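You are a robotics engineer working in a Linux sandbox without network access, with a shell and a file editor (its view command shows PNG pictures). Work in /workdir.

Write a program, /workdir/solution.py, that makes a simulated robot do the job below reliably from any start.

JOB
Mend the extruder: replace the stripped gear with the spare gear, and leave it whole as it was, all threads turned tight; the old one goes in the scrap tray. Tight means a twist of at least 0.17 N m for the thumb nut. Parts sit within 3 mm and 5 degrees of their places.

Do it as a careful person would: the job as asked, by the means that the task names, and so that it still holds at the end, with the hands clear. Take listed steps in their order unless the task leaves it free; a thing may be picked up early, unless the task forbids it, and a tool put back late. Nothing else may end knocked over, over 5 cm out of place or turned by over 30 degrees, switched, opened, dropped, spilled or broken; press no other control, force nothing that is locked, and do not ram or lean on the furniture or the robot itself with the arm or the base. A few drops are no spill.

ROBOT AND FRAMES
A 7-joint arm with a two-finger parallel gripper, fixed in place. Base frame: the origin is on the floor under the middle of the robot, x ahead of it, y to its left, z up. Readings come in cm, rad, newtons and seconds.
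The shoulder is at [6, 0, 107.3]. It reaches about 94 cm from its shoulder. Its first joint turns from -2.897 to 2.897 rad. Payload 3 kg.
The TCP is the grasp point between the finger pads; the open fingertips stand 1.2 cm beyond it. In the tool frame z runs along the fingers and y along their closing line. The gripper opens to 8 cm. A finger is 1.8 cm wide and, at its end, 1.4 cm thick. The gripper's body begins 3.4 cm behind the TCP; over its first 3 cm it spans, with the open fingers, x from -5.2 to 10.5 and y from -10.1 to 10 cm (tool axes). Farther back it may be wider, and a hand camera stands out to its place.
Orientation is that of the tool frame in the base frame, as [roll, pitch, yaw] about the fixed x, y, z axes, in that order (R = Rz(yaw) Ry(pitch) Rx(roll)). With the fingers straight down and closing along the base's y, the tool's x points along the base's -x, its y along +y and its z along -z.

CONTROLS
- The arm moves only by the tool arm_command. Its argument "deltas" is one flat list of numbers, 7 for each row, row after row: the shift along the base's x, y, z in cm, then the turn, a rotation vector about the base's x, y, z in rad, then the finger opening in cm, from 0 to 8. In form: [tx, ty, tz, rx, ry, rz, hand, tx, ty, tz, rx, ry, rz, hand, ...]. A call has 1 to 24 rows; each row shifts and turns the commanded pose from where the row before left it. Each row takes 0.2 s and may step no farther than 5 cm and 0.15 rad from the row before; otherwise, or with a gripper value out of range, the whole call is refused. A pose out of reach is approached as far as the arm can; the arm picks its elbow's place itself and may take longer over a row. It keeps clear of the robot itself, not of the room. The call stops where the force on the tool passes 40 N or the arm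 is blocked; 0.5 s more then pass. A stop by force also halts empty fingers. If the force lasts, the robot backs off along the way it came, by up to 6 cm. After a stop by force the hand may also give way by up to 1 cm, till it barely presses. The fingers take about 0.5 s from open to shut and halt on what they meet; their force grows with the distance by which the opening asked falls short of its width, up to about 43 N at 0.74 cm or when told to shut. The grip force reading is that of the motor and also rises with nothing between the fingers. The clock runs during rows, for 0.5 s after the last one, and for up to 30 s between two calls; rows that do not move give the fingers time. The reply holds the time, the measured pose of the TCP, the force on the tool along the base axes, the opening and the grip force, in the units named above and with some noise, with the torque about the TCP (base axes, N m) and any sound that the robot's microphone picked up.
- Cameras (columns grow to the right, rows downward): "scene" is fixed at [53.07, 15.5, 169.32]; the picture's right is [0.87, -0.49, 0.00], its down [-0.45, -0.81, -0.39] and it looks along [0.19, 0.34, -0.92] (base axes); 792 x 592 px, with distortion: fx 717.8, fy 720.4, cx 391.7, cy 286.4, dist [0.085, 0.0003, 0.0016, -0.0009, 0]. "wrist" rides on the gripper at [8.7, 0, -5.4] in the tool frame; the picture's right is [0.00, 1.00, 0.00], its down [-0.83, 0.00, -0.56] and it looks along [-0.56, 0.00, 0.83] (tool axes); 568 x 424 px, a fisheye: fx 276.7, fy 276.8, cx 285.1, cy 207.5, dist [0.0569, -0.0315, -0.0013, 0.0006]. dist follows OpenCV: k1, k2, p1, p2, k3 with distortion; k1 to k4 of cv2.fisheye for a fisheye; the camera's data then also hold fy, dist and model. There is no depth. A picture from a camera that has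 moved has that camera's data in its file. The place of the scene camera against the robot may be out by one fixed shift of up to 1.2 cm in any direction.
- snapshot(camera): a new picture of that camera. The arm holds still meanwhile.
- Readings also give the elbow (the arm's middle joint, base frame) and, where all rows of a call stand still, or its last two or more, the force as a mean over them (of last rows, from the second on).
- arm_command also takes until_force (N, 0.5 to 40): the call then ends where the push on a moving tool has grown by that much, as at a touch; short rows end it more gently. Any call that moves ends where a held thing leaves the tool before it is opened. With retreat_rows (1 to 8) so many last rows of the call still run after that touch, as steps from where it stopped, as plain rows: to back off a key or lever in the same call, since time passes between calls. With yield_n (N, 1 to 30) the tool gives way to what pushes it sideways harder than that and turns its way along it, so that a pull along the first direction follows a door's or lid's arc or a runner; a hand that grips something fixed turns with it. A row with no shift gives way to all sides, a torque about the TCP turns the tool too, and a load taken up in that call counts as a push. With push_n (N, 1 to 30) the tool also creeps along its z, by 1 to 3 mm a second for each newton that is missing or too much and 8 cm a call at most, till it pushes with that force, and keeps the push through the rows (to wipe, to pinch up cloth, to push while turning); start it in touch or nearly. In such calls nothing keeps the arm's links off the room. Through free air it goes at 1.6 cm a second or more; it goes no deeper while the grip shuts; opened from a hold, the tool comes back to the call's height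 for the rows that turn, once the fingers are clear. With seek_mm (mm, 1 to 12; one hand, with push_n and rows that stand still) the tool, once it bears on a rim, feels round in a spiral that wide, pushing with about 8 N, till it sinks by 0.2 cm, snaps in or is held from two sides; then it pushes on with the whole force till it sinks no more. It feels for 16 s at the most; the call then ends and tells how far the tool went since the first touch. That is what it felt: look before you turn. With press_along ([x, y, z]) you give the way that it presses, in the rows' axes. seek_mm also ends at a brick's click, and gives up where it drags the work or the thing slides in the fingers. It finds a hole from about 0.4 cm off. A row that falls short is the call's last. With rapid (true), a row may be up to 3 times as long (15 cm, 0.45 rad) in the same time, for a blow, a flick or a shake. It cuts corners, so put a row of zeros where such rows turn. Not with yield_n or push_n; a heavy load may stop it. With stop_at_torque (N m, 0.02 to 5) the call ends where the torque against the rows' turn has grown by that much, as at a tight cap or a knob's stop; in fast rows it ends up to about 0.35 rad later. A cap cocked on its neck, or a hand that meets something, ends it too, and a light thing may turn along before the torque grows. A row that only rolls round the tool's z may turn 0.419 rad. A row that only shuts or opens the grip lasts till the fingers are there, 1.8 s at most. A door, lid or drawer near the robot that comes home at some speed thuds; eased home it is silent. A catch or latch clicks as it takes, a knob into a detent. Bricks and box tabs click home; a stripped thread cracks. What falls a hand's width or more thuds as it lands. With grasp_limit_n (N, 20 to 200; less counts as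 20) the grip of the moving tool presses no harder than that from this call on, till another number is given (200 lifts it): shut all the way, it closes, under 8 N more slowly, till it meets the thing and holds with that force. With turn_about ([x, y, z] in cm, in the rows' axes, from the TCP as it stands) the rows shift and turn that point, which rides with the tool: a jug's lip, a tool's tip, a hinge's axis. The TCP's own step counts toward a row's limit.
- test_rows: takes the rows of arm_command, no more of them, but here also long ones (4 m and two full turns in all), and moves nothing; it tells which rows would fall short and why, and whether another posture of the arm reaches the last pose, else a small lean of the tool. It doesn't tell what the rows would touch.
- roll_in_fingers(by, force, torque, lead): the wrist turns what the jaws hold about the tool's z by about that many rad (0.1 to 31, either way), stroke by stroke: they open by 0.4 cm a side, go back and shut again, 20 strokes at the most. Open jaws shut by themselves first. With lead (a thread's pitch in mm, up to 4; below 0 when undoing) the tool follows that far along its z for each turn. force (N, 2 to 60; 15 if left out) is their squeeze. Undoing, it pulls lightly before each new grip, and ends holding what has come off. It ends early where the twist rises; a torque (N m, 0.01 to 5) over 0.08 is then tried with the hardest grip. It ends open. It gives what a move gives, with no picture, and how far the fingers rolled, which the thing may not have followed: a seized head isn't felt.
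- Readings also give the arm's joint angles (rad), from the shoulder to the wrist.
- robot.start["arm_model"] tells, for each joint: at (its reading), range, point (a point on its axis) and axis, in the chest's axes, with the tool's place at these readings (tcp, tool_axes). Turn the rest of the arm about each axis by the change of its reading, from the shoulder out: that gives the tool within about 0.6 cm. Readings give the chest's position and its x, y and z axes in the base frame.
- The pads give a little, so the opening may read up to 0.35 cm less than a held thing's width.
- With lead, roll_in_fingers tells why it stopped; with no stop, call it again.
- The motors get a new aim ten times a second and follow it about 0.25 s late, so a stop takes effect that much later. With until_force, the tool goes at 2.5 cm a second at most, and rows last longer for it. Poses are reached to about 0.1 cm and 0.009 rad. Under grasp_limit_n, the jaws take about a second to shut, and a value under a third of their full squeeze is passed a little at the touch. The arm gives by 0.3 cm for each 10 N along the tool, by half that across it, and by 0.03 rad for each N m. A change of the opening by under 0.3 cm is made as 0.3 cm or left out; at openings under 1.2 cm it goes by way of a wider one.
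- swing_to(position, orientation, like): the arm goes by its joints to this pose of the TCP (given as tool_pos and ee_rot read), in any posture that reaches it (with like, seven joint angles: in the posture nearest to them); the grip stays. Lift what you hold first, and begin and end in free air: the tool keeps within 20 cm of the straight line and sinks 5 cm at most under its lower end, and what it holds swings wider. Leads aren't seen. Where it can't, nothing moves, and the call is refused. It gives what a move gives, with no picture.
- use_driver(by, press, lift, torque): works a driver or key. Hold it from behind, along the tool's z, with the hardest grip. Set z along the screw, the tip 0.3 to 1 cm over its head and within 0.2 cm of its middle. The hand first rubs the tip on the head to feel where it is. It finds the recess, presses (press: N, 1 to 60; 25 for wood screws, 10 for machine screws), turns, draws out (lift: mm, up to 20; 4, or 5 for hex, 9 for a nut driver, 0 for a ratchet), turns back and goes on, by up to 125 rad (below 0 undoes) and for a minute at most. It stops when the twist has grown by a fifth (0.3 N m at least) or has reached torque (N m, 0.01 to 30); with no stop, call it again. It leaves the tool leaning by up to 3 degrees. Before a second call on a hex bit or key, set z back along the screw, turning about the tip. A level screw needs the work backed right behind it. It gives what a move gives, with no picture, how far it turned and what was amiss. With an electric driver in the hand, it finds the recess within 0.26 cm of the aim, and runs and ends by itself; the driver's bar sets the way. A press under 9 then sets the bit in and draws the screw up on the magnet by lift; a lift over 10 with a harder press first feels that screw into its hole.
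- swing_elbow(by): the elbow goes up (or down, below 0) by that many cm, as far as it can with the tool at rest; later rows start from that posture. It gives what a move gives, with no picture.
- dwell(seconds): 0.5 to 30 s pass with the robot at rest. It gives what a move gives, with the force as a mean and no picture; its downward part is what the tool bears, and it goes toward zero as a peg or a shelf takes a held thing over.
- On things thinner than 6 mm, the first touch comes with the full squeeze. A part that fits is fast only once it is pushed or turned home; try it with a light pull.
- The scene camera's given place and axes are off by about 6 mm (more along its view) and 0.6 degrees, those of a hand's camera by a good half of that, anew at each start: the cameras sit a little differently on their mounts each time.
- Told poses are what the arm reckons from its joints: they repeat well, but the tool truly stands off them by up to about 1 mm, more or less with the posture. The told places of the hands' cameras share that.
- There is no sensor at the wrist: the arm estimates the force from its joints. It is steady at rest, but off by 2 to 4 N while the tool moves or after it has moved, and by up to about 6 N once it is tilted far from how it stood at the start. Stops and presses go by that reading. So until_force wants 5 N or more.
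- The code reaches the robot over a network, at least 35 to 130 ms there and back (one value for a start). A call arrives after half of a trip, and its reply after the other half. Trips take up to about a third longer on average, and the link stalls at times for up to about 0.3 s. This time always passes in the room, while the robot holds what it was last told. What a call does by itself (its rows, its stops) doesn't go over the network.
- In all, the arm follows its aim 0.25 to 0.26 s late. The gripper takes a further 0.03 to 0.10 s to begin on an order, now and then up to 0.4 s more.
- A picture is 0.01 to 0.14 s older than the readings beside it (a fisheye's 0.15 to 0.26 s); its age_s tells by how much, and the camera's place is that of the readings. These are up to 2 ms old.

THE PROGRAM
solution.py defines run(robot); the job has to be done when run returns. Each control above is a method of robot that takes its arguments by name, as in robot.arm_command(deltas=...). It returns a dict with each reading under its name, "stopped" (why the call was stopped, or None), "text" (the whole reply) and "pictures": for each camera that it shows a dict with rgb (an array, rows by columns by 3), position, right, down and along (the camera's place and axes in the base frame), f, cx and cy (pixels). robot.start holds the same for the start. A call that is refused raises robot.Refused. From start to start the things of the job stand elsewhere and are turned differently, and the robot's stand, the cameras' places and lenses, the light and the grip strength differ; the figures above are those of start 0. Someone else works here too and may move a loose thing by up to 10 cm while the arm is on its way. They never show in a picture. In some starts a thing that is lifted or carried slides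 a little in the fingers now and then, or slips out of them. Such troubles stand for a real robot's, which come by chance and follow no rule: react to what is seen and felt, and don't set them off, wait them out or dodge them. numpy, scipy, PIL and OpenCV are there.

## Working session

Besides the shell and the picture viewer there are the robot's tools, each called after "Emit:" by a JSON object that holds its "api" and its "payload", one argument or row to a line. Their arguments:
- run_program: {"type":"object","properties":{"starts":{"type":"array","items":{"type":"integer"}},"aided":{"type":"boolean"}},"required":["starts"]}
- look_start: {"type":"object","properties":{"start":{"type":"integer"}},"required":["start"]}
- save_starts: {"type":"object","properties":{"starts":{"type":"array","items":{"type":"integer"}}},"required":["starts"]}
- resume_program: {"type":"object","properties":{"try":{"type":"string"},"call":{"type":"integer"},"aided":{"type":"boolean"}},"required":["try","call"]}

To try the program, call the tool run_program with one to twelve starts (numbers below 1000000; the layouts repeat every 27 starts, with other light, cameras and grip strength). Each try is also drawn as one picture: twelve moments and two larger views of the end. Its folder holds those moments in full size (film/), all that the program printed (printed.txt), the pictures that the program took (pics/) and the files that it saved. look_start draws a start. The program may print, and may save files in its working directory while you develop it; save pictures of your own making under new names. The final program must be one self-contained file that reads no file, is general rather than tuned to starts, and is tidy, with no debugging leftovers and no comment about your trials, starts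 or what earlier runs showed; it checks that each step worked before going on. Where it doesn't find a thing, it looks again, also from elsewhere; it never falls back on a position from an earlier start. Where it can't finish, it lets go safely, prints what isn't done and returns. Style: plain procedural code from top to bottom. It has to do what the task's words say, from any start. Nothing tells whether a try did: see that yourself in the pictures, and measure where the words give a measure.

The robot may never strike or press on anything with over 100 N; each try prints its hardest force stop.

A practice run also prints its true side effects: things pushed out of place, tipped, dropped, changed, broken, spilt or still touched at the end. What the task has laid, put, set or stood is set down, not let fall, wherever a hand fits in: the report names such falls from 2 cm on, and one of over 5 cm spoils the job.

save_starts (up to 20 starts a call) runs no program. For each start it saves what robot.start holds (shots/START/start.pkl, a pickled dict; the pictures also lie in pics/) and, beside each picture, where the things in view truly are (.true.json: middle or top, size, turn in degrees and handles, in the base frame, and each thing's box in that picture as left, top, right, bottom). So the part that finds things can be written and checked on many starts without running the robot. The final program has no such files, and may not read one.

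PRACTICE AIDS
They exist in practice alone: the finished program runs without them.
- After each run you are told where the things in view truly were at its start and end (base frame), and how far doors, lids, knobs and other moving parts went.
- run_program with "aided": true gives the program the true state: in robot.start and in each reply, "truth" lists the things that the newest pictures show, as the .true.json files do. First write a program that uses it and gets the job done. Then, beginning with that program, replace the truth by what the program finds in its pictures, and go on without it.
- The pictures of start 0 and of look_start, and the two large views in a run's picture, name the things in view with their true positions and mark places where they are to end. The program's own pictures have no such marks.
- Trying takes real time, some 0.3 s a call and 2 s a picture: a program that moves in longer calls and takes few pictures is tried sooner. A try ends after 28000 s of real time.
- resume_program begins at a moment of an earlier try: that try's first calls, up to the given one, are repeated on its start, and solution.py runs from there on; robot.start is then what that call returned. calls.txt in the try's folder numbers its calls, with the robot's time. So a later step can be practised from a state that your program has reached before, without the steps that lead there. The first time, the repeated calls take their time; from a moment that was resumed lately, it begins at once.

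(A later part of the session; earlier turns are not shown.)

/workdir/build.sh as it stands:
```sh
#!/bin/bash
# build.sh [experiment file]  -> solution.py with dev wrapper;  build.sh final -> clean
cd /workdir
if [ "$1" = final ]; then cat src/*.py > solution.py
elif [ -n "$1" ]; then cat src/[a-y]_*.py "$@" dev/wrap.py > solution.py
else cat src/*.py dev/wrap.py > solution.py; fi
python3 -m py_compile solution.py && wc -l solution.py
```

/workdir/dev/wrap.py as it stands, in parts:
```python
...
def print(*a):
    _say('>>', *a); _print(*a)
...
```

Emit:
{"api": "run_program", "payload": {
  "starts": [412,413,414,415,416,417,418,419,420,421,422,423],
  "aided": false
}}

```text
start 412: the program ran to its end; ended at 1110 s after 560 calls; force stops 0; side effects: none; picture: runs/035_start412/film.png
truly, at the start (base frame, cm): extruder stand middle [52.6, 41.2, 81.5], turned -28.0 degrees; motor pinion middle [49.2, 42.9, 82.5], turned -28.0 degrees; spare gear middle [68.7, 37.6, 77.0], turned 31.0 degrees; drive gear middle [54.8, 40.0, 82.8], turned -28.0 degrees; gear cover middle [52.6, 41.2, 85.5], turned -28.0 degrees; thumb nut middle [46.9, 44.2, 86.6], turned -28.0 degrees; thumb nut middle [58.2, 38.2, 86.6], turned -28.0 degrees; stripped gear middle [51.9, 41.5, 82.6], turned -28.0 degrees; scrap tray top [39.6, 52.3, 76.4], turned -45.0 degrees; scrap tray middle [39.6, 52.3, 77.2], turned -45.0 degrees
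truly, at the end (base frame, cm): extruder stand middle [52.6, 40.9, 81.5], turned -28.0 degrees; motor pinion middle [49.3, 42.8, 82.5], turned -28.0 degrees; spare gear middle [51.9, 41.3, 82.6], turned -1.0 degrees; drive gear middle [54.9, 39.8, 82.8], turned -17.0 degrees; gear cover middle [52.7, 41.0, 85.5], turned -28.0 degrees; thumb nut middle [47.0, 44.0, 86.6], turned 45.0 degrees; thumb nut middle [58.3, 37.9, 86.6], turned 84.0 degrees; stripped gear middle [39.4, 51.1, 77.4], turned -75.0 degrees; scrap tray top [39.6, 52.3, 76.4], turned -45.0 degrees; scrap tray middle [39.6, 52.3, 77.2], turned -45.0 degrees; tangled failed print middle [76.7, 40.0, 76.7], turned -45.0 degrees; orange filament spool middle [31.1, 66.5, 79.1], turned -30.0 degrees; bed up button middle [84.0, 42.1, 81.2], slid to -0.0 (shut 0.0, open 0.2)
truly, parts that move: kitchen scale tare button slides from 0 (shut) to 2 (open) mm: -0 at the start, -0 to -0 on the way, -0 at the end; bed up button slides from 0 (shut) to 2 (open) mm: -0 at the start, -0 to -0 on the way, -0 at the end; bed down button slides from 0 (shut) to 2 (open) mm: -0 at the start, -0 to -0 on the way, -0 at the end; motors free button slides from 0 (shut) to 2 (open) mm: -0 at the start, -0 to -0 on the way, -0 at the end; stop button slides from 0 (shut) to 2 (open) mm: -0 at the start, -0 to -0 on the way, -0 at the end; fan dial turns from -60 (shut) to 60 (open) degrees: -60 at the start, -60 to -60 on the way, -60 at the end; file dial turns from -30 (shut) to 30 (open) degrees: -30 at the start, -30 to -30 on the way, -30 at the end; home button slides from 0 (shut) to 2 (open) mm: -0 at the start, -0 to -0 on the way, -0 at the end
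The extruder is mended.

start 413: the program ran to its end; ended at 1218 s after 630 calls; force stops 0; side effects: none; picture: runs/035_start413/film.png
truly, at the start (base frame, cm): extruder stand middle [61.1, 52.4, 81.5], turned -69.0 degrees; motor pinion middle [59.7, 55.9, 82.5], turned -69.0 degrees; spare gear middle [71.6, 38.1, 77.0], turned -30.0 degrees; drive gear middle [62.0, 50.0, 82.8], turned -69.0 degrees; axle spacer middle [60.8, 53.1, 84.3], turned -69.0 degrees; thrust bearing middle [62.0, 50.0, 84.5], turned -69.0 degrees; gear cover middle [61.1, 52.4, 85.5], turned -69.0 degrees; thumb nut middle [58.8, 58.3, 86.6], turned -69.0 degrees; thumb nut middle [63.3, 46.4, 86.6], turned -69.0 degrees; stripped gear middle [60.8, 53.1, 82.6], turned -69.0 degrees; scrap tray top [39.6, 59.4, 76.4], turned -45.0 degrees
truly, at the end (base frame, cm): extruder stand middle [60.9, 52.4, 81.5], turned -70.0 degrees; motor pinion middle [59.7, 56.0, 82.5], turned -70.0 degrees; spare gear middle [60.7, 53.2, 82.6], turned -44.0 degrees; drive gear middle [61.8, 50.0, 82.8], turned -69.0 degrees; gear cover middle [61.0, 52.4, 85.5], turned -70.0 degrees; thumb nut middle [58.7, 58.4, 86.6], turned -151.0 degrees; thumb nut middle [63.1, 46.4, 86.6], turned 63.0 degrees; stripped gear middle [40.2, 58.9, 77.4], turned -61.0 degrees; scrap tray top [39.6, 59.4, 76.4], turned -45.0 degrees; scrap tray middle [39.6, 59.4, 77.2], turned -45.0 degrees; tangled failed print middle [76.7, 47.0, 76.7], turned -45.0 degrees
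truly, parts that move: kitchen scale tare button slides from 0 (shut) to 2 (open) mm: -0 at the start, -0 to -0 on the way, -0 at the end; bed down button slides from 0 (shut) to 2 (open) mm: -0 at the start, -0 to -0 on the way, -0 at the end; bed up button slides from 0 (shut) to 2 (open) mm: -0 at the start, -0 to -0 on the way, -0 at the end; motors free button slides from 0 (shut) to 2 (open) mm: -0 at the start, -0 to -0 on the way, -0 at the end; fan dial turns from -60 (shut) to 60 (open) degrees: -60 at the start, -60 to -60 on the way, -60 at the end; stop button slides from 0 (shut) to 2 (open) mm: -0 at the start, -0 to -0 on the way, -0 at the end; file dial turns from -30 (shut) to 30 (open) degrees: -30 at the start, -30 to -30 on the way, -30 at the end; home button slides from 0 (shut) to 2 (open) mm: -0 at the start, -0 to -0 on the way, -0 at the end
Trying again: the spare gear has to be gripped anew.
The extruder is mended.

start 414: the program ran to its end; ended at 1303 s after 684 calls; force stops 0; side effects: none; picture: runs/035_start414/film.png
truly, at the start (base frame, cm): extruder stand middle [49.9, 61.5, 81.5], turned 16.0 degrees; motor pinion middle [46.2, 60.4, 82.5], turned 16.0 degrees; spare gear middle [63.9, 37.7, 77.0], turned 144.0 degrees; drive gear middle [52.3, 62.1, 82.8], turned 16.0 degrees; gear cover middle [49.9, 61.5, 85.5], turned 16.0 degrees; thumb nut middle [43.7, 59.7, 86.6], turned 16.0 degrees; thumb nut middle [56.0, 63.2, 86.6], turned 16.0 degrees; stripped gear middle [49.1, 61.2, 82.6], turned 16.0 degrees; scrap tray top [32.5, 66.5, 76.4], turned -45.0 degrees
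truly, at the end (base frame, cm): extruder stand middle [49.7, 61.2, 81.5], turned 16.0 degrees; motor pinion middle [46.1, 60.1, 82.5], turned 22.0 degrees; spare gear middle [49.0, 61.0, 82.6], turned 102.0 degrees; drive gear middle [52.1, 61.9, 82.8], turned 39.0 degrees; gear cover middle [49.7, 61.2, 85.5], turned 17.0 degrees; thumb nut middle [43.6, 59.4, 86.6], turned 76.0 degrees; thumb nut middle [55.9, 63.0, 86.6], turned 90.0 degrees; stripped gear middle [33.6, 66.5, 77.4], turned 119.0 degrees; scrap tray top [32.5, 66.5, 76.4], turned -45.0 degrees; scrap tray middle [32.5, 66.5, 77.2], turned -45.0 degrees; tangled failed print middle [69.6, 54.1, 76.7], turned -45.0 degrees
truly, parts that move: bed down button slides from 0 (shut) to 2 (open) mm: -0 at the start, -0 to -0 on the way, -0 at the end; bed up button slides from 0 (shut) to 2 (open) mm: -0 at the start, -0 to -0 on the way, -0 at the end; motors free button slides from 0 (shut) to 2 (open) mm: -0 at the start, -0 to -0 on the way, -0 at the end; fan dial turns from -60 (shut) to 60 (open) degrees: -60 at the start, -60 to -60 on the way, -60 at the end; stop button slides from 0 (shut) to 2 (open) mm: -0 at the start, -0 to -0 on the way, -0 at the end; file dial turns from -30 (shut) to 30 (open) degrees: -30 at the start, -30 to -30 on the way, -30 at the end; home button slides from 0 (shut) to 2 (open) mm: -0 at the start, -0 to -0 on the way, -0 at the end; heat button slides from 0 (shut) to 2 (open) mm: -0 at the start, -0 to -0 on the way, -0 at the end
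Trying again: the drive gear has to be gripped anew.
Trying again: the fingers did not get hold of the bearing.
The extruder is mended.

start 415: the program ran to its end; ended at 1292 s after 661 calls; force stops 0; side effects: none; picture: runs/035_start415/film.png
truly, at the start (base frame, cm): extruder stand middle [59.5, 50.8, 81.5], turned -77.0 degrees; motor pinion middle [58.6, 54.5, 82.5], turned -77.0 degrees; spare gear middle [52.4, 29.4, 77.0], turned 162.0 degrees; drive gear middle [60.1, 48.4, 82.8], turned -77.0 degrees; axle spacer middle [59.3, 51.6, 84.3], turned -77.0 degrees; thrust bearing middle [60.1, 48.4, 84.5], turned -77.0 degrees; gear cover middle [59.5, 50.8, 85.5], turned -77.0 degrees; thumb nut middle [58.0, 57.1, 86.6], turned -77.0 degrees; thumb nut middle [60.9, 44.6, 86.6], turned -77.0 degrees; stripped gear middle [59.3, 51.6, 82.6], turned -77.0 degrees; scrap tray top [44.3, 47.2, 76.4], turned -128.0 degrees; fan dial middle [68.6, 12.4, 81.8], turned to -60.0 degrees (shut -60.0, open 60.0); file dial middle [68.6, 8.8, 81.8], turned to -30.0 degrees (shut -30.0, open 30.0); stop button middle [69.2, 16.0, 81.2], slid to -0.0 (shut 0.0, open 0.2); motors free button middle [69.2, 19.1, 81.2], slid to -0.0 (shut 0.0, open 0.2); bed down button middle [69.2, 22.3, 81.2], slid to -0.0 (shut 0.0, open 0.2)
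truly, at the end (base frame, cm): extruder stand middle [59.3, 50.8, 81.5], turned -79.0 degrees; motor pinion middle [58.6, 54.5, 82.5], turned -79.0 degrees; spare gear middle [59.2, 51.5, 82.6], turned 128.0 degrees; drive gear middle [59.8, 48.3, 82.8], turned -67.0 degrees; axle spacer middle [59.2, 51.5, 84.3], turned -64.0 degrees; thrust bearing middle [59.8, 48.3, 84.5], turned -90.0 degrees; gear cover middle [59.3, 50.8, 85.5], turned -78.0 degrees; thumb nut middle [58.0, 57.0, 86.6], turned 28.0 degrees; thumb nut middle [60.6, 44.5, 86.6], turned -23.0 degrees; stripped gear middle [44.4, 47.2, 77.4], turned -129.0 degrees; scrap tray top [44.3, 47.2, 76.4], turned -128.0 degrees; scrap tray middle [44.3, 47.2, 77.2], turned -128.0 degrees; tangled failed print middle [62.5, 29.0, 76.7], turned -90.0 degrees; bed up button middle [69.2, 25.4, 81.2], slid to -0.0 (shut 0.0, open 0.2); bed down button middle [69.2, 22.3, 81.2], slid to -0.0 (shut 0.0, open 0.2); motors free button middle [69.2, 19.1, 81.2], slid to -0.0 (shut 0.0, open 0.2)
truly, parts that move: fan dial turns from -60 (shut) to 60 (open) degrees: -60 at the start, -60 to -60 on the way, -60 at the end; file dial turns from -30 (shut) to 30 (open) degrees: -30 at the start, -30 to -30 on the way, -30 at the end; stop button slides from 0 (shut) to 2 (open) mm: -0 at the start, -0 to -0 on the way, -0 at the end; motors free button slides from 0 (shut) to 2 (open) mm: -0 at the start, -0 to -0 on the way, -0 at the end; bed down button slides from 0 (shut) to 2 (open) mm: -0 at the start, -0 to -0 on the way, -0 at the end; bed up button slides from 0 (shut) to 2 (open) mm: -0 at the start, -0 to -0 on the way, -0 at the end; home button slides from 0 (shut) to 2 (open) mm: -0 at the start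, -0 to -0 on the way, -0 at the end; heat button slides from 0 (shut) to 2 (open) mm: -0 at the start, -0 to -0 on the way, -0 at the end
Trying again: the first nut slipped from the fingers.
Trying again: the first nut slipped from the fingers.
The extruder is mended.

start 416: the program ran to its end; ended at 1276 s after 639 calls; force stops 0; side effects: none; picture: runs/035_start416/film.png
truly, at the start (base frame, cm): extruder stand middle [52.1, 61.0, 81.5], turned -35.0 degrees; motor pinion middle [49.0, 63.1, 82.5], turned -35.0 degrees; spare gear middle [64.1, 50.7, 77.0], turned -36.0 degrees; drive gear middle [54.2, 59.5, 82.8], turned -35.0 degrees; gear cover middle [52.1, 61.0, 85.5], turned -35.0 degrees; thumb nut middle [46.9, 64.6, 86.6], turned -35.0 degrees; thumb nut middle [57.4, 57.3, 86.6], turned -35.0 degrees; stripped gear middle [51.5, 61.4, 82.6], turned -35.0 degrees; scrap tray top [36.0, 70.0, 76.4], turned -45.0 degrees; scrap tray middle [36.0, 70.0, 77.2], turned -45.0 degrees
truly, at the end (base frame, cm): extruder stand middle [52.2, 61.0, 81.5], turned -35.0 degrees; motor pinion middle [49.1, 63.2, 82.5], turned -33.0 degrees; spare gear middle [51.5, 61.5, 82.6], turned -9.0 degrees; drive gear middle [54.2, 59.6, 82.8], turned 10.0 degrees; gear cover middle [52.1, 61.0, 85.5], turned -35.0 degrees; thumb nut middle [46.9, 64.7, 86.6], turned 5.0 degrees; thumb nut middle [57.4, 57.3, 86.6], turned 30.0 degrees; stripped gear middle [36.0, 70.0, 77.4], turned -45.0 degrees; scrap tray top [36.0, 70.0, 76.4], turned -45.0 degrees; scrap tray middle [36.0, 70.0, 77.2], turned -45.0 degrees
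truly, parts that move: fan dial turns from -60 (shut) to 60 (open) degrees: -60 at the start, -60 to -60 on the way, -60 at the end; bed down button slides from 0 (shut) to 2 (open) mm: -0 at the start, -0 to -0 on the way, -0 at the end; motors free button slides from 0 (shut) to 2 (open) mm: -0 at the start, -0 to -0 on the way, -0 at the end; bed up button slides from 0 (shut) to 2 (open) mm: -0 at the start, -0 to -0 on the way, -0 at the end; stop button slides from 0 (shut) to 2 (open) mm: -0 at the start, -0 to -0 on the way, -0 at the end; file dial turns from -30 (shut) to 30 (open) degrees: -30 at the start, -30 to -30 on the way, -30 at the end; home button slides from 0 (shut) to 2 (open) mm: -0 at the start, -0 to -0 on the way, -0 at the end; kitchen scale tare button slides from 0 (shut) to 2 (open) mm: -0 at the start, -0 to -0 on the way, -0 at the end
Trying again: the second nut slipped from the fingers.
Trying again: the drive gear has to be gripped anew.
The extruder is mended.

start 417: the program ran to its end; ended at 1185 s after 558 calls; force stops 0; side effects: fd nut1 on the floor; picture: runs/035_start417/film.png
truly, at the start (base frame, cm): extruder stand middle [64.9, 47.8, 81.5], turned -43.0 degrees; motor pinion middle [62.1, 50.4, 82.5], turned -43.0 degrees; spare gear middle [55.0, 39.9, 77.0], turned -168.0 degrees; drive gear middle [66.8, 46.1, 82.8], turned -43.0 degrees; gear cover middle [64.9, 47.8, 85.5], turned -43.0 degrees; thumb nut middle [60.2, 52.2, 86.6], turned -43.0 degrees; thumb nut middle [69.6, 43.4, 86.6], turned -43.0 degrees; stripped gear middle [64.3, 48.3, 82.6], turned -43.0 degrees; scrap tray top [43.1, 55.9, 76.4], turned -45.0 degrees
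truly, at the end (base frame, cm): extruder stand middle [64.9, 47.8, 81.5], turned -44.0 degrees; motor pinion middle [62.1, 50.4, 82.5], turned -44.0 degrees; spare gear middle [64.3, 48.3, 82.6], turned -70.0 degrees; drive gear middle [66.7, 46.1, 82.8], turned -44.0 degrees; gear cover middle [64.9, 47.7, 85.5], turned -44.0 degrees; thumb nut middle [53.2, 58.3, 76.7], turned -111.0 degrees; stripped gear middle [43.0, 56.0, 77.4], turned -45.0 degrees; scrap tray top [43.1, 55.9, 76.4], turned -45.0 degrees; tangled failed print middle [80.3, 43.5, 76.7], turned -45.0 degrees; bed up button middle [87.5, 45.7, 81.2], slid to -0.0 (shut 0.0, open 0.2); scrap tray middle [43.1, 55.9, 77.2], turned -45.0 degrees; bed down button middle [89.8, 43.5, 81.2], slid to -0.0 (shut 0.0, open 0.2); extruder leaflet middle [74.0, 70.8, 89.3], turned -46.0 degrees; home button middle [90.8, 48.9, 81.2], slid to -0.0 (shut 0.0, open 0.2); motors free button middle [92.0, 41.2, 81.2], slid to -0.0 (shut 0.0, open 0.2); heat button middle [93.0, 46.7, 81.2], slid to -0.0 (shut 0.0, open 0.2)
truly, parts that move: kitchen scale tare button slides from 0 (shut) to 2 (open) mm: -0 at the start, -0 to -0 on the way, -0 at the end; bed down button slides from 0 (shut) to 2 (open) mm: -0 at the start, -0 to -0 on the way, -0 at the end; bed up button slides from 0 (shut) to 2 (open) mm: -0 at the start, -0 to -0 on the way, -0 at the end; motors free button slides from 0 (shut) to 2 (open) mm: -0 at the start, -0 to -0 on the way, -0 at the end; fan dial turns from -60 (shut) to 60 (open) degrees: -60 at the start, -60 to -60 on the way, -60 at the end; stop button slides from 0 (shut) to 2 (open) mm: -0 at the start, -0 to -0 on the way, -0 at the end; file dial turns from -30 (shut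) to 30 (open) degrees: -30 at the start, -30 to -30 on the way, -30 at the end; home button slides from 0 (shut) to 2 (open) mm: -0 at the start, -0 to -0 on the way, -0 at the end
Trying again: the cover slipped from the fingers.
Trying again: the bearing has to be gripped anew.
Trying again: the second nut slipped from the fingers.
Giving up: the hand cannot get at the fallen second nut.
Not done: the first nut is not fitted; the second nut is not fitted; the first nut is not tight; the second nut is not tight.

start 418: the program ran to its end; ended at 1226 s after 624 calls; force stops 0; side effects: none; picture: runs/035_start418/film.png
truly, at the start (base frame, cm): extruder stand middle [67.6, 45.2, 81.5], turned 8.0 degrees; motor pinion middle [63.8, 44.6, 82.5], turned 8.0 degrees; spare gear middle [69.6, 19.9, 77.0], turned -149.0 degrees; drive gear middle [70.1, 45.5, 82.8], turned 8.0 degrees; gear cover middle [67.6, 45.2, 85.5], turned 8.0 degrees; thumb nut middle [61.3, 44.3, 86.6], turned 8.0 degrees; thumb nut middle [73.9, 46.1, 86.6], turned 8.0 degrees; stripped gear middle [66.8, 45.1, 82.6], turned 8.0 degrees; scrap tray top [43.1, 48.8, 76.4], turned -45.0 degrees; scrap tray middle [43.1, 48.8, 77.2], turned -45.0 degrees; orange filament spool middle [34.6, 62.9, 79.1], turned -30.0 degrees
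truly, at the end (base frame, cm): extruder stand middle [67.4, 45.0, 81.5], turned 7.0 degrees; motor pinion middle [63.6, 44.5, 82.5], turned 7.0 degrees; spare gear middle [66.6, 44.9, 82.6], turned -173.0 degrees; drive gear middle [69.9, 45.3, 82.8], turned 7.0 degrees; gear cover middle [67.4, 45.0, 85.5], turned 7.0 degrees; thumb nut middle [61.0, 44.2, 86.6], turned 72.0 degrees; thumb nut middle [73.7, 45.8, 86.6], turned 138.0 degrees; stripped gear middle [43.2, 48.8, 77.4], turned 136.0 degrees; scrap tray top [43.1, 48.8, 76.4], turned -45.0 degrees; scrap tray middle [43.1, 48.8, 77.2], turned -45.0 degrees; tangled failed print middle [80.3, 36.4, 76.7], turned -45.0 degrees; orange filament spool middle [34.6, 62.9, 79.1], turned -30.0 degrees; bed up button middle [87.5, 38.6, 81.2], slid to -0.0 (shut 0.0, open 0.2)
truly, parts that move: kitchen scale tare button slides from 0 (shut) to 2 (open) mm: -0 at the start, -0 to -0 on the way, -0 at the end; bed up button slides from 0 (shut) to 2 (open) mm: -0 at the start, -0 to -0 on the way, -0 at the end; bed down button slides from 0 (shut) to 2 (open) mm: -0 at the start, -0 to -0 on the way, -0 at the end; motors free button slides from 0 (shut) to 2 (open) mm: -0 at the start, -0 to -0 on the way, -0 at the end; stop button slides from 0 (shut) to 2 (open) mm: -0 at the start, -0 to -0 on the way, -0 at the end; fan dial turns from -60 (shut) to 60 (open) degrees: -60 at the start, -60 to -60 on the way, -60 at the end; file dial turns from -30 (shut) to 30 (open) degrees: -30 at the start, -30 to -30 on the way, -30 at the end; home button slides from 0 (shut) to 2 (open) mm: -0 at the start, -0 to -0 on the way, -0 at the end
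Trying again: the cover slipped from the fingers.
The extruder is mended.

start 419: the program ran to its end; ended at 1198 s after 597 calls; force stops 0; side effects: none; picture: runs/035_start419/film.png
truly, at the start (base frame, cm): extruder stand middle [56.8, 60.2, 81.5], turned -54.0 degrees; motor pinion middle [54.6, 63.3, 82.5], turned -54.0 degrees; spare gear middle [58.5, 36.1, 77.0], turned -149.0 degrees; drive gear middle [58.3, 58.1, 82.8], turned -54.0 degrees; gear cover middle [56.8, 60.2, 85.5], turned -54.0 degrees; thumb nut middle [53.1, 65.4, 86.6], turned -54.0 degrees; thumb nut middle [60.6, 55.0, 86.6], turned -54.0 degrees; stripped gear middle [56.4, 60.8, 82.6], turned -54.0 degrees; scrap tray top [46.3, 48.0, 76.4], turned 125.0 degrees; scrap tray middle [46.3, 48.0, 77.2], turned 125.0 degrees
truly, at the end (base frame, cm): extruder stand middle [56.6, 59.8, 81.5], turned -55.0 degrees; motor pinion middle [54.4, 63.0, 82.5], turned -56.0 degrees; spare gear middle [56.2, 60.5, 82.6], turned -143.0 degrees; drive gear middle [58.1, 57.8, 82.8], turned -55.0 degrees; gear cover middle [56.6, 59.9, 85.5], turned -55.0 degrees; thumb nut middle [52.9, 65.1, 86.6], turned 8.0 degrees; thumb nut middle [60.3, 54.6, 86.6], turned -5.0 degrees; stripped gear middle [46.4, 48.1, 77.4], turned -116.0 degrees; scrap tray top [46.3, 48.0, 76.4], turned 125.0 degrees; scrap tray middle [46.3, 48.0, 77.2], turned 125.0 degrees; tangled failed print middle [73.2, 50.6, 76.7], turned -45.0 degrees
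truly, parts that move: kitchen scale tare button slides from 0 (shut) to 2 (open) mm: -0 at the start, -0 to -0 on the way, -0 at the end; bed down button slides from 0 (shut) to 2 (open) mm: -0 at the start, -0 to -0 on the way, -0 at the end; bed up button slides from 0 (shut) to 2 (open) mm: -0 at the start, -0 to -0 on the way, -0 at the end; motors free button slides from 0 (shut) to 2 (open) mm: -0 at the start, -0 to -0 on the way, -0 at the end; fan dial turns from -60 (shut) to 60 (open) degrees: -60 at the start, -60 to -60 on the way, -60 at the end; stop button slides from 0 (shut) to 2 (open) mm: -0 at the start, -0 to -0 on the way, -0 at the end; home button slides from 0 (shut) to 2 (open) mm: -0 at the start, -0 to -0 on the way, -0 at the end; heat button slides from 0 (shut) to 2 (open) mm: -0 at the start, -0 to -0 on the way, -0 at the end
The extruder is mended.

start 420: the program ran to its end; ended at 1069 s after 562 calls; force stops 0; side effects: none; picture: runs/035_start420/film.png
truly, at the start (base frame, cm): extruder stand middle [41.1, 64.8, 81.5], turned -46.0 degrees; motor pinion middle [38.5, 67.5, 82.5], turned -46.0 degrees; spare gear middle [52.6, 34.3, 77.0], turned 121.0 degrees; drive gear middle [42.9, 63.0, 82.8], turned -46.0 degrees; gear cover middle [41.1, 64.8, 85.5], turned -46.0 degrees; thumb nut middle [36.6, 69.4, 86.6], turned -46.0 degrees; thumb nut middle [45.6, 60.3, 86.6], turned -46.0 degrees; stripped gear middle [40.6, 65.4, 82.6], turned -46.0 degrees; scrap tray top [32.9, 46.6, 76.4], turned 44.0 degrees
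truly, at the end (base frame, cm): extruder stand middle [40.8, 64.5, 81.5], turned -46.0 degrees; motor pinion middle [38.1, 67.3, 82.5], turned -44.0 degrees; spare gear middle [40.2, 65.1, 82.6], turned -164.0 degrees; drive gear middle [42.5, 62.7, 82.8], turned -46.0 degrees; gear cover middle [40.7, 64.5, 85.5], turned -46.0 degrees; thumb nut middle [36.3, 69.1, 86.6], turned 13.0 degrees; thumb nut middle [45.2, 59.9, 86.6], turned 158.0 degrees; stripped gear middle [32.9, 46.7, 77.4], turned -106.0 degrees; scrap tray top [32.9, 46.6, 76.4], turned 44.0 degrees; scrap tray middle [32.9, 46.6, 77.2], turned 44.0 degrees; tangled failed print middle [59.0, 50.6, 76.7], turned -45.0 degrees; bed up button middle [66.3, 52.8, 81.2], slid to -0.0 (shut 0.0, open 0.2); extruder leaflet middle [55.3, 78.8, 89.3], turned -55.0 degrees; orange filament spool middle [13.4, 77.1, 79.1], turned -30.0 degrees; bed down button middle [68.6, 50.5, 81.2], slid to -0.0 (shut 0.0, open 0.2); home button middle [69.6, 56.0, 81.2], slid to -0.0 (shut 0.0, open 0.2)
truly, parts that move: bed up button slides from 0 (shut) to 2 (open) mm: -0 at the start, -0 to -0 on the way, -0 at the end; kitchen scale tare button slides from 0 (shut) to 2 (open) mm: -0 at the start, -0 to -0 on the way, -0 at the end; bed down button slides from 0 (shut) to 2 (open) mm: -0 at the start, -0 to -0 on the way, -0 at the end; motors free button slides from 0 (shut) to 2 (open) mm: -0 at the start, -0 to -0 on the way, -0 at the end; stop button slides from 0 (shut) to 2 (open) mm: -0 at the start, -0 to -0 on the way, -0 at the end; fan dial turns from -60 (shut) to 60 (open) degrees: -60 at the start, -60 to -60 on the way, -60 at the end; home button slides from 0 (shut) to 2 (open) mm: -0 at the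 start, -0 to -0 on the way, -0 at the end; heat button slides from 0 (shut) to 2 (open) mm: -0 at the start, -0 to -0 on the way, -0 at the end
The extruder is mended.

start 421: the program ran to its end; ended at 1075 s after 542 calls; force stops 0; side effects: none; picture: runs/035_start421/film.png
truly, at the start (base frame, cm): extruder stand middle [60.0, 38.4, 81.5], turned -34.0 degrees; motor pinion middle [56.9, 40.5, 82.5], turned -34.0 degrees; spare gear middle [44.5, 26.7, 77.0], turned -10.0 degrees; drive gear middle [62.1, 37.0, 82.8], turned -34.0 degrees; gear cover middle [60.0, 38.4, 85.5], turned -34.0 degrees; thumb nut middle [54.7, 41.9, 86.6], turned -34.0 degrees; thumb nut middle [65.4, 34.8, 86.6], turned -34.0 degrees; stripped gear middle [59.4, 38.8, 82.6], turned -34.0 degrees; scrap tray top [66.2, 16.4, 76.4], turned 36.0 degrees
truly, at the end (base frame, cm): extruder stand middle [60.1, 38.4, 81.5], turned -33.0 degrees; motor pinion middle [56.9, 40.5, 82.5], turned -33.0 degrees; spare gear middle [59.4, 38.8, 82.6], turned 173.0 degrees; drive gear middle [62.2, 37.0, 82.8], turned -22.0 degrees; gear cover middle [60.1, 38.4, 85.5], turned -33.0 degrees; thumb nut middle [54.7, 41.9, 86.6], turned 45.0 degrees; thumb nut middle [65.4, 34.9, 86.6], turned 30.0 degrees; stripped gear middle [66.2, 16.4, 77.4], turned -144.0 degrees; scrap tray top [66.2, 16.4, 76.4], turned 36.0 degrees; orange filament spool middle [34.6, 48.8, 79.1], turned -30.0 degrees; scrap tray middle [66.2, 16.4, 77.2], turned 36.0 degrees; extruder leaflet middle [75.8, 50.4, 89.3], turned -48.0 degrees; kitchen scale tare button middle [48.0, 60.1, 77.9], slid to -0.0 (shut 0.0, open 0.2); tangled failed print middle [80.2, 22.3, 76.7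], turned -45.0 degrees; bed up button middle [87.5, 24.5, 81.2], slid to -0.0 (shut 0.0, open 0.2)
truly, parts that move: kitchen scale tare button slides from 0 (shut) to 2 (open) mm: -0 at the start, -0 to -0 on the way, -0 at the end; bed up button slides from 0 (shut) to 2 (open) mm: -0 at the start, -0 to -0 on the way, -0 at the end; bed down button slides from 0 (shut) to 2 (open) mm: -0 at the start, -0 to -0 on the way, -0 at the end; motors free button slides from 0 (shut) to 2 (open) mm: -0 at the start, -0 to -0 on the way, -0 at the end; home button slides from 0 (shut) to 2 (open) mm: -0 at the start, -0 to -0 on the way, -0 at the end; stop button slides from 0 (shut) to 2 (open) mm: -0 at the start, -0 to -0 on the way, -0 at the end; heat button slides from 0 (shut) to 2 (open) mm: -0 at the start, -0 to -0 on the way, -0 at the end
The extruder is mended.

start 422: the program ran to its end; ended at 478 s after 207 calls; force stops 0; side effects: fd cover is still touched; picture: runs/035_start422/film.png
truly, at the start (base frame, cm): extruder stand middle [64.1, 47.4, 81.5], turned -51.0 degrees; motor pinion middle [61.7, 50.4, 82.5], turned -51.0 degrees; spare gear middle [80.0, 43.2, 77.0], turned 6.0 degrees; drive gear middle [65.7, 45.4, 82.8], turned -51.0 degrees; gear cover middle [64.1, 47.4, 85.5], turned -51.0 degrees; thumb nut middle [60.1, 52.4, 86.6], turned -51.0 degrees; thumb nut middle [68.1, 42.4, 86.6], turned -51.0 degrees; stripped gear middle [63.6, 48.0, 82.6], turned -51.0 degrees; scrap tray top [50.2, 63.0, 76.4], turned -45.0 degrees; orange filament spool middle [41.7, 77.1, 79.1], turned -30.0 degrees
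truly, at the end (base frame, cm): extruder stand middle [64.1, 47.4, 81.5], turned -51.0 degrees; motor pinion middle [61.7, 50.3, 82.5], turned -51.0 degrees; spare gear middle [75.6, 28.1, 77.0], turned -1.0 degrees; drive gear middle [65.7, 45.4, 82.8], turned -51.0 degrees; gear cover middle [64.1, 47.4, 90.0], turned -51.0 degrees; thumb nut middle [75.1, 37.5, 76.7], turned 43.0 degrees; thumb nut middle [77.1, 32.5, 76.7], turned -6.0 degrees; stripped gear middle [63.6, 48.0, 82.6], turned -51.0 degrees; scrap tray top [50.2, 63.0, 76.4], turned -45.0 degrees; scrap tray middle [50.2, 63.0, 77.2], turned -45.0 degrees; tangled failed print middle [87.3, 50.6, 76.7], turned -45.0 degrees; bed up button middle [94.6, 52.8, 81.2], slid to -0.0 (shut 0.0, open 0.2); bed down button middle [96.8, 50.6, 81.2], slid to -0.0 (shut 0.0, open 0.2); home button middle [97.8, 56.0, 81.2], slid to -0.0 (shut 0.0, open 0.2); motors free button middle [99.0, 48.3, 81.2], slid to -0.0 (shut 0.0, open 0.2); heat button middle [100.1, 53.8, 81.2], slid to -0.0 (shut 0.0, open 0.2)
truly, parts that move: bed up button slides from 0 (shut) to 2 (open) mm: -0 at the start, -0 to -0 on the way, -0 at the end; bed down button slides from 0 (shut) to 2 (open) mm: -0 at the start, -0 to -0 on the way, -0 at the end; home button slides from 0 (shut) to 2 (open) mm: -0 at the start, -0 to -0 on the way, -0 at the end; motors free button slides from 0 (shut) to 2 (open) mm: -0 at the start, -0 to -0 on the way, -0 at the end; kitchen scale tare button slides from 0 (shut) to 2 (open) mm: -0 at the start, -0 to -0 on the way, -0 at the end; stop button slides from 0 (shut) to 2 (open) mm: -0 at the start, -0 to -0 on the way, -0 at the end; heat button slides from 0 (shut) to 2 (open) mm: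 -0 at the start, -0 to -0 on the way, -0 at the end; fan dial turns from -60 (shut) to 60 (open) degrees: -60 at the start, -60 to -60 on the way, -60 at the end
Trying again: the spare gear does not stand where the hand can take it.
Giving up: there is no room on the table for the cover.
The hand is not clear: there is no room on the table for the cover.
Not done: the stripped gear is not in the tray; the spare gear is not fitted; the first nut is not fitted; the second nut is not fitted; the cover is not fitted; the first nut is not tight; the second nut is not tight.

start 423: the program ran to its end; ended at 1125 s after 574 calls; force stops 0; side effects: none; picture: runs/035_start423/film.png
truly, at the start (base frame, cm): extruder stand middle [59.8, 56.9, 81.5], turned 7.0 degrees; motor pinion middle [56.0, 56.5, 82.5], turned 7.0 degrees; spare gear middle [74.4, 38.1, 77.0], turned 168.0 degrees; drive gear middle [62.3, 57.2, 82.8], turned 7.0 degrees; axle spacer middle [59.0, 56.9, 84.3], turned 7.0 degrees; thrust bearing middle [62.3, 57.2, 84.5], turned 7.0 degrees; gear cover middle [59.8, 56.9, 85.5], turned 7.0 degrees; thumb nut middle [53.5, 56.2, 86.6], turned 7.0 degrees; thumb nut middle [66.2, 57.7, 86.6], turned 7.0 degrees; stripped gear middle [59.0, 56.9, 82.6], turned 7.0 degrees; scrap tray top [39.6, 59.4, 76.4], turned -45.0 degrees
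truly, at the end (base frame, cm): extruder stand middle [59.7, 56.7, 81.5], turned 7.0 degrees; motor pinion middle [55.9, 56.2, 82.5], turned 7.0 degrees; spare gear middle [58.9, 56.6, 82.6], turned -173.0 degrees; drive gear middle [62.2, 57.0, 82.8], turned -16.0 degrees; gear cover middle [59.6, 56.7, 85.5], turned 7.0 degrees; thumb nut middle [53.3, 55.9, 86.6], turned 73.0 degrees; thumb nut middle [66.0, 57.5, 86.6], turned 125.0 degrees; stripped gear middle [39.5, 59.5, 77.4], turned 135.0 degrees; scrap tray top [39.6, 59.4, 76.4], turned -45.0 degrees; scrap tray middle [39.6, 59.4, 77.2], turned -45.0 degrees; tangled failed print middle [76.7, 47.1, 76.7], turned -45.0 degrees; orange filament spool middle [31.1, 73.6, 79.1], turned -30.0 degrees
truly, parts that move: kitchen scale tare button slides from 0 (shut) to 2 (open) mm: -0 at the start, -0 to -0 on the way, -0 at the end; bed up button slides from 0 (shut) to 2 (open) mm: -0 at the start, -0 to -0 on the way, -0 at the end; bed down button slides from 0 (shut) to 2 (open) mm: -0 at the start, -0 to -0 on the way, -0 at the end; motors free button slides from 0 (shut) to 2 (open) mm: -0 at the start, -0 to -0 on the way, -0 at the end; stop button slides from 0 (shut) to 2 (open) mm: -0 at the start, -0 to -0 on the way, -0 at the end; fan dial turns from -60 (shut) to 60 (open) degrees: -60 at the start, -60 to -60 on the way, -60 at the end; file dial turns from -30 (shut) to 30 (open) degrees: -30 at the start, -30 to -30 on the way, -30 at the end; home button slides from 0 (shut) to 2 (open) mm: -0 at the start, -0 to -0 on the way, -0 at the end
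The extruder is mended.
```

```bash
cd /workdir && ls runs/034_start409/film; ls runs/034_start409/pics | tail -4; cat dev/mont.py; python3 -c "
from PIL import Image
import glob
for f in sorted(glob.glob('runs/034_start409/film/*'))[-3:]: print(f, Image.open(f).size if f.endswith(('png','jpg')) else '')"
```

```text
00_0s.png
01_64s.png
02_99s.png
03_164s.png
04_228s.png
05_318s.png
06_441s.png
07_610s.png
08_797s.png
09_982s.png
10_1148s.png
11_1282s.png
642_wrist.json
642_wrist.png
657_wrist.json
657_wrist.png
import sys
from PIL import Image, ImageDraw
def mont(files,out,cols=3,scale=1.0,crop=None):
    ims=[Image.open(f).convert('RGB') for f in files]
    if crop: ims=[i.crop(crop) for i in ims]
    w=int(max(i.width for i in ims)*scale); h=int(max(i.height for i in ims)*scale)
    rows=(len(ims)+cols-1)//cols
    W=Image.new('RGB',(w*cols,h*rows))
    for k,(i,f) in enumerate(zip(ims,files)):
        i=i.resize((int(i.width*scale),int(i.height*scale)),Image.LANCZOS)
        ImageDraw.Draw(i).text((3,3),'/'.join(f.split('/')[-3:]),fill=(0,255,0))
        W.paste(i,((k%cols)*w,(k//cols)*h))
    W.save(out,quality=90)
if __name__=='__main__':
    a=sys.argv
    crop=None
    fs=a[4:]
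    if fs[0].startswith('crop='): crop=tuple(map(int,fs[0][5:].split(','))); fs=fs[1:]
    mont(fs,a[1],int(a[2]),float(a[3]),crop)
runs/034_start409/film/09_982s.png (640, 400)
runs/034_start409/film/10_1148s.png (640, 400)
runs/034_start409/film/11_1282s.png (640, 400)
```

View /workdir/runs/035_start417/film.png

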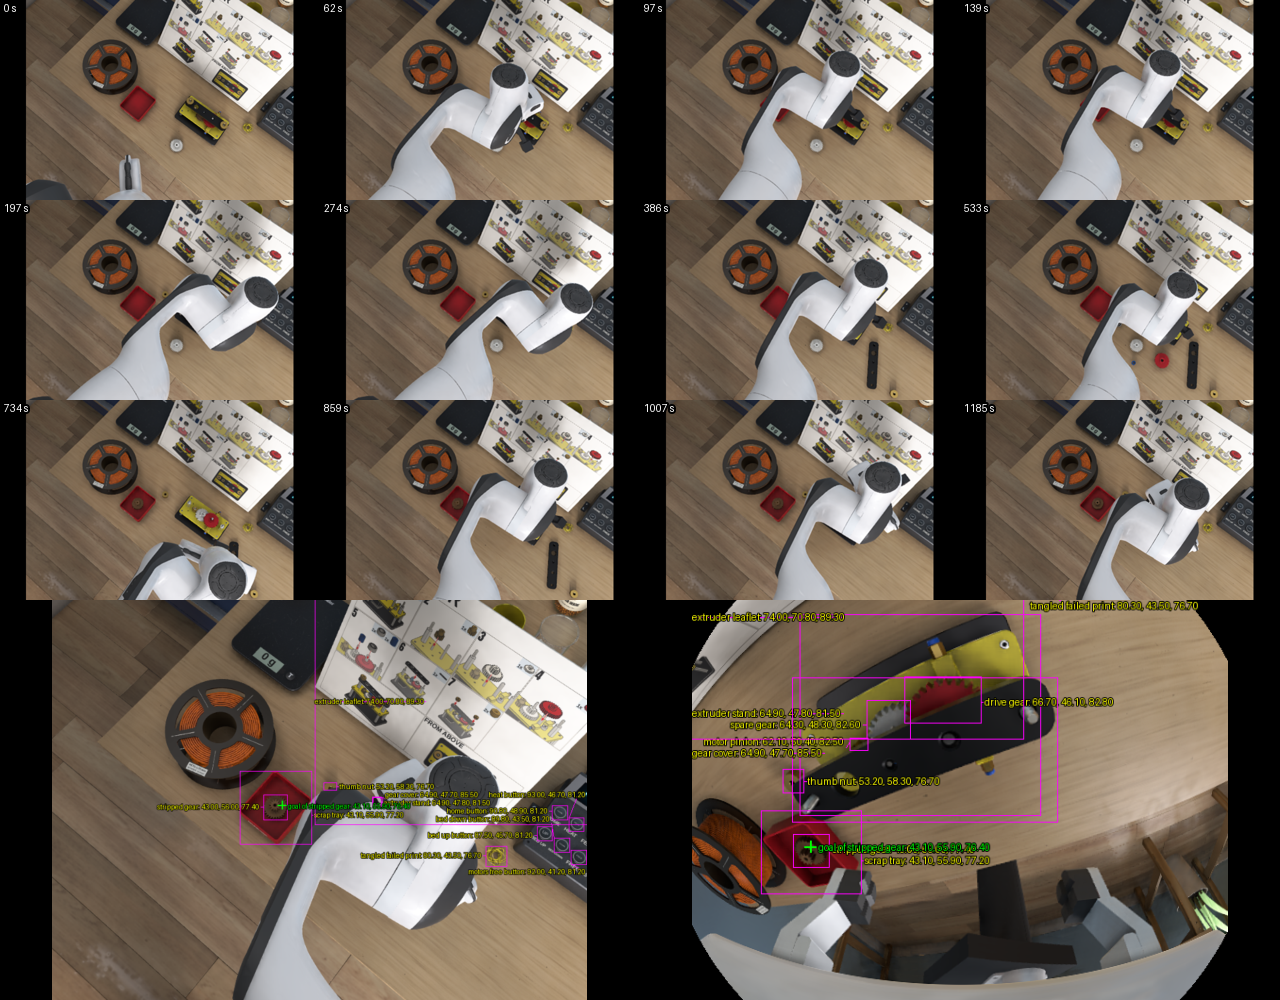

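View /workdir/runs/035_start422/film.png

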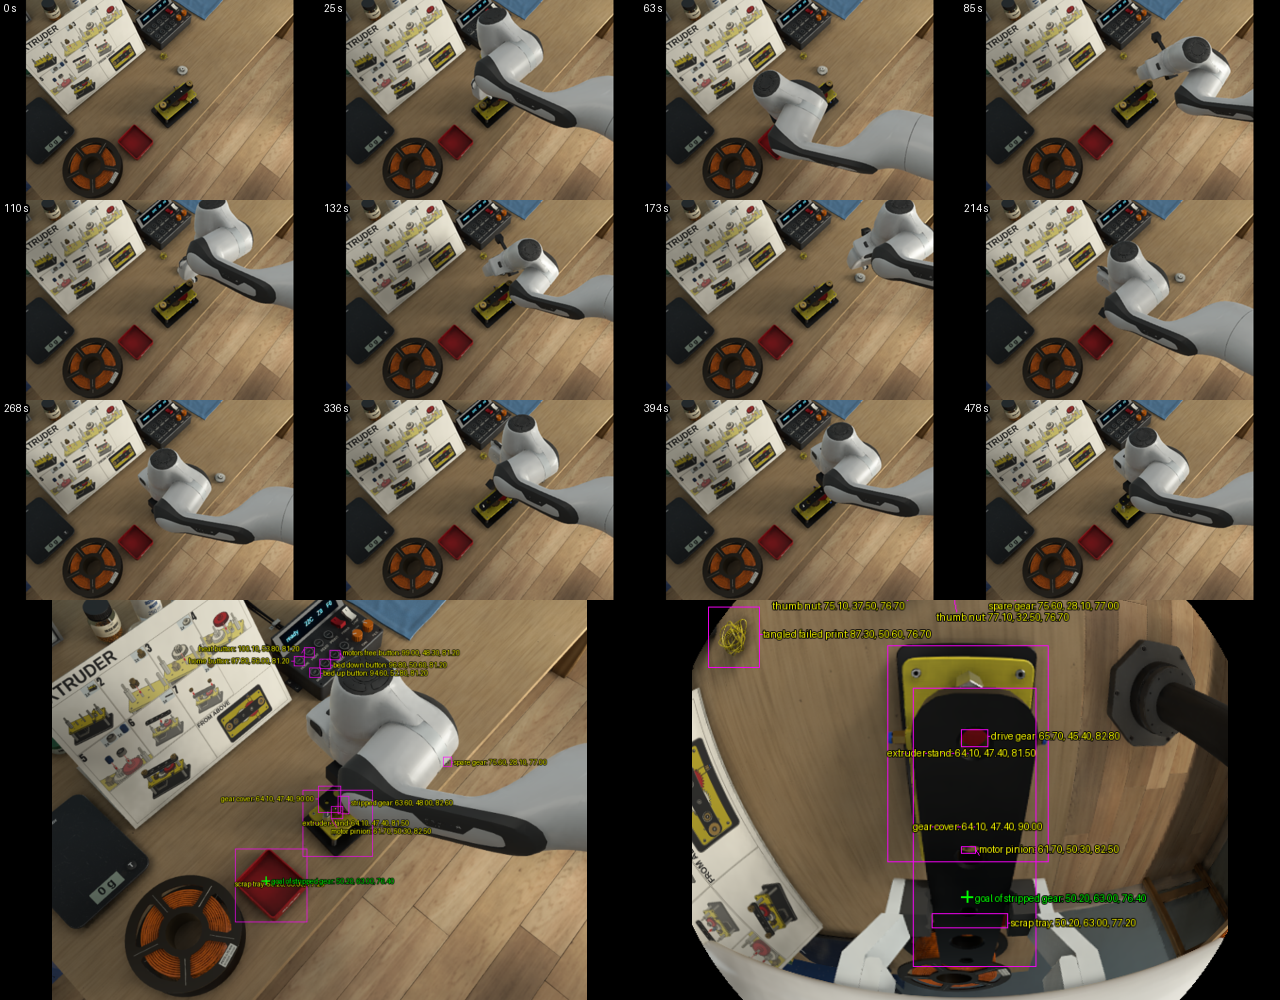

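```bash
cd /workdir; cat dev/sh.sh; sed -n 60,200p dev/wrap.py | cut -c1-260
```

```text
#!/bin/bash
# sh.sh run [first] [count]: the recovery lines of a trace
grep -E '>>|!!|ready|salvage|fallen\?|onseat.* 4 |done lay_down|touch.*(salvage|lay_down)' /workdir/runs/$1/trace.txt | grep -v 'salvage.* None$' | sed -E 's/array\(//g; s/np.float64//g; s/  +/ /g; s/Trying again: //; s/ foot [0-9.]+//; s/the commanded pose is now the measured one//' | tail -n +${2:-1} | head -${3:-40} | cut -c1-170
_spy('fit_fallen', lambda r, v, name, p: _say('fallen?', name, p.round(1), '->', (r[0] @ (*widest_of(name)[0], 1))[:3].round(1), 'tilt %.0f share %.2f' % (np.degrees(np.arccos(r[0][2, 2])), r[1]), _tt(name, p)))
_spy('plan_salvage', lambda r, name, m, room, margin, up: _say('salvage', name, margin, up, r and (r[0].round(1), np.round(r[1:], 2))))
_spy('calibrate', lambda r, s: _say('calib', len(r), (state['mount'] * [1, 1, 1, 1e3, 1e3, 1e3]).round(2)))
_spy('plan_raking', lambda r, *a: _say('salvage rake', r))
_spy('feel_way', lambda r, z, *a: r and _say('touch', _stack(), 'goal %.2f' % z[2], state['tcp'], state['reading']['ft_force']))
_spy('plan_parking', lambda r, *a: _say('parking', a[0], r and (r[0].round(1), '%.2f lean %.2f' % (r[1], a[1]))))
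_spy('stands_ready', lambda r, name, m: _say('ready?', name, r))
for _n in ('take_off', 'pick_up', 'park', 'scrap', 'put_on', 'undo_nut', 'do_up_nut', 'thread_on', 'retrieve', 'lay_down'):
    _spy(_n, lambda r, name, _n=_n: _say('done', _n, name, r if r is not None else '', state['tcp'], 'share %.2f' % _last['share'] if _n == 'scrap' else ''))
_print = print
def print(*a):
    _say('>>', *a); _print(*a)
_run = run
def run(robot):
    np.set_printoptions(precision=2, suppress=True, linewidth=200)
    t0 = _time.time()
    try:
        _run(Proxy(robot))
    finally:
        _pk.dump(LOG, open('log.pkl', 'wb')); open('trace.txt', 'w').write('\n'.join(_out) + '\n')
        _print('real %.0f cpu %.0f sim %.0f calls %d' % (_time.time() - t0, _time.process_time(), state['reading']['time_s'], len(LOG)))
```

```bash
cd /workdir && cp solution.py final_v11.py && ./build.sh
```

```text
1786 solution.py
```

Emit:
{"api": "run_program", "payload": {
  "starts": [417,422],
  "aided": true
}}

```text
start 417: the program ran to its end; ended at 1208 s after 612 calls; force stops 0; side effects: none; picture: runs/036_start417/film.png
truly, at the start (base frame, cm): extruder stand middle [64.9, 47.8, 81.5], turned -43.0 degrees; motor pinion middle [62.1, 50.4, 82.5], turned -43.0 degrees; spare gear middle [55.0, 39.9, 77.0], turned -168.0 degrees; drive gear middle [66.8, 46.1, 82.8], turned -43.0 degrees; gear cover middle [64.9, 47.8, 85.5], turned -43.0 degrees; thumb nut middle [60.2, 52.2, 86.6], turned -43.0 degrees; thumb nut middle [69.6, 43.4, 86.6], turned -43.0 degrees; stripped gear middle [64.3, 48.3, 82.6], turned -43.0 degrees; scrap tray top [43.1, 55.9, 76.4], turned -45.0 degrees
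truly, at the end (base frame, cm): extruder stand middle [64.8, 47.7, 81.5], turned -44.0 degrees; motor pinion middle [62.1, 50.4, 82.5], turned -44.0 degrees; spare gear middle [64.3, 48.3, 82.6], turned -71.0 degrees; drive gear middle [66.7, 46.0, 82.8], turned -22.0 degrees; gear cover middle [64.9, 47.7, 85.5], turned -44.0 degrees; thumb nut middle [60.2, 52.2, 86.6], turned 24.0 degrees; thumb nut middle [69.4, 43.3, 86.6], turned 103.0 degrees; stripped gear middle [43.1, 55.9, 77.4], turned -45.0 degrees; scrap tray top [43.1, 55.9, 76.4], turned -45.0 degrees; scrap tray middle [43.1, 55.9, 77.2], turned -45.0 degrees; tangled failed print middle [80.3, 43.5, 76.7], turned -45.0 degrees
truly, parts that move: kitchen scale tare button slides from 0 (shut) to 2 (open) mm: -0 at the start, -0 to -0 on the way, -0 at the end; bed down button slides from 0 (shut) to 2 (open) mm: -0 at the start, -0 to -0 on the way, -0 at the end; bed up button slides from 0 (shut) to 2 (open) mm: -0 at the start, -0 to -0 on the way, -0 at the end; motors free button slides from 0 (shut) to 2 (open) mm: -0 at the start, -0 to -0 on the way, -0 at the end; fan dial turns from -60 (shut) to 60 (open) degrees: -60 at the start, -60 to -60 on the way, -60 at the end; stop button slides from 0 (shut) to 2 (open) mm: -0 at the start, -0 to -0 on the way, -0 at the end; file dial turns from -30 (shut) to 30 (open) degrees: -30 at the start, -30 to -30 on the way, -30 at the end; home button slides from 0 (shut) to 2 (open) mm: -0 at the start, -0 to -0 on the way, -0 at the end
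Trying again: the spare gear slipped from the fingers.
Trying again: the cover slipped from the fingers.
The extruder is mended.
real 1744 cpu 81 sim 1208 calls 613

start 422: the program ran to its end; ended at 1479 s after 727 calls; force stops 0; side effects: none; picture: runs/036_start422/film.png
truly, at the start (base frame, cm): extruder stand middle [64.1, 47.4, 81.5], turned -51.0 degrees; motor pinion middle [61.7, 50.4, 82.5], turned -51.0 degrees; spare gear middle [80.0, 43.2, 77.0], turned 6.0 degrees; drive gear middle [65.7, 45.4, 82.8], turned -51.0 degrees; gear cover middle [64.1, 47.4, 85.5], turned -51.0 degrees; thumb nut middle [60.1, 52.4, 86.6], turned -51.0 degrees; thumb nut middle [68.1, 42.4, 86.6], turned -51.0 degrees; stripped gear middle [63.6, 48.0, 82.6], turned -51.0 degrees; scrap tray top [50.2, 63.0, 76.4], turned -45.0 degrees; orange filament spool middle [41.7, 77.1, 79.1], turned -30.0 degrees
truly, at the end (base frame, cm): extruder stand middle [64.1, 47.3, 81.5], turned -52.0 degrees; motor pinion middle [61.7, 50.3, 82.5], turned -52.0 degrees; spare gear middle [63.6, 47.9, 82.6], turned 39.0 degrees; drive gear middle [65.7, 45.3, 82.8], turned -51.0 degrees; gear cover middle [64.1, 47.3, 85.5], turned -52.0 degrees; thumb nut middle [60.1, 52.3, 86.6], turned -14.0 degrees; thumb nut middle [68.0, 42.3, 86.6], turned 55.0 degrees; stripped gear middle [50.2, 63.0, 77.4], turned -45.0 degrees; scrap tray top [50.2, 63.0, 76.4], turned -45.0 degrees; scrap tray middle [50.2, 63.0, 77.2], turned -45.0 degrees
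truly, parts that move: bed up button slides from 0 (shut) to 2 (open) mm: -0 at the start, -0 to -0 on the way, -0 at the end; bed down button slides from 0 (shut) to 2 (open) mm: -0 at the start, -0 to -0 on the way, -0 at the end; home button slides from 0 (shut) to 2 (open) mm: -0 at the start, -0 to -0 on the way, -0 at the end; motors free button slides from 0 (shut) to 2 (open) mm: -0 at the start, -0 to -0 on the way, -0 at the end; kitchen scale tare button slides from 0 (shut) to 2 (open) mm: -0 at the start, -0 to -0 on the way, -0 at the end; stop button slides from 0 (shut) to 2 (open) mm: -0 at the start, -0 to -0 on the way, -0 at the end; heat button slides from 0 (shut) to 2 (open) mm: -0 at the start, -0 to -0 on the way, -0 at the end; fan dial turns from -60 (shut) to 60 (open) degrees: -60 at the start, -60 to -60 on the way, -60 at the end
Trying again: the spare gear slipped from the fingers.
Trying again: the cover slipped from the fingers.
Trying again: the second nut slipped from the fingers.
The extruder is mended.
real 2041 cpu 105 sim 1478 calls 728
```

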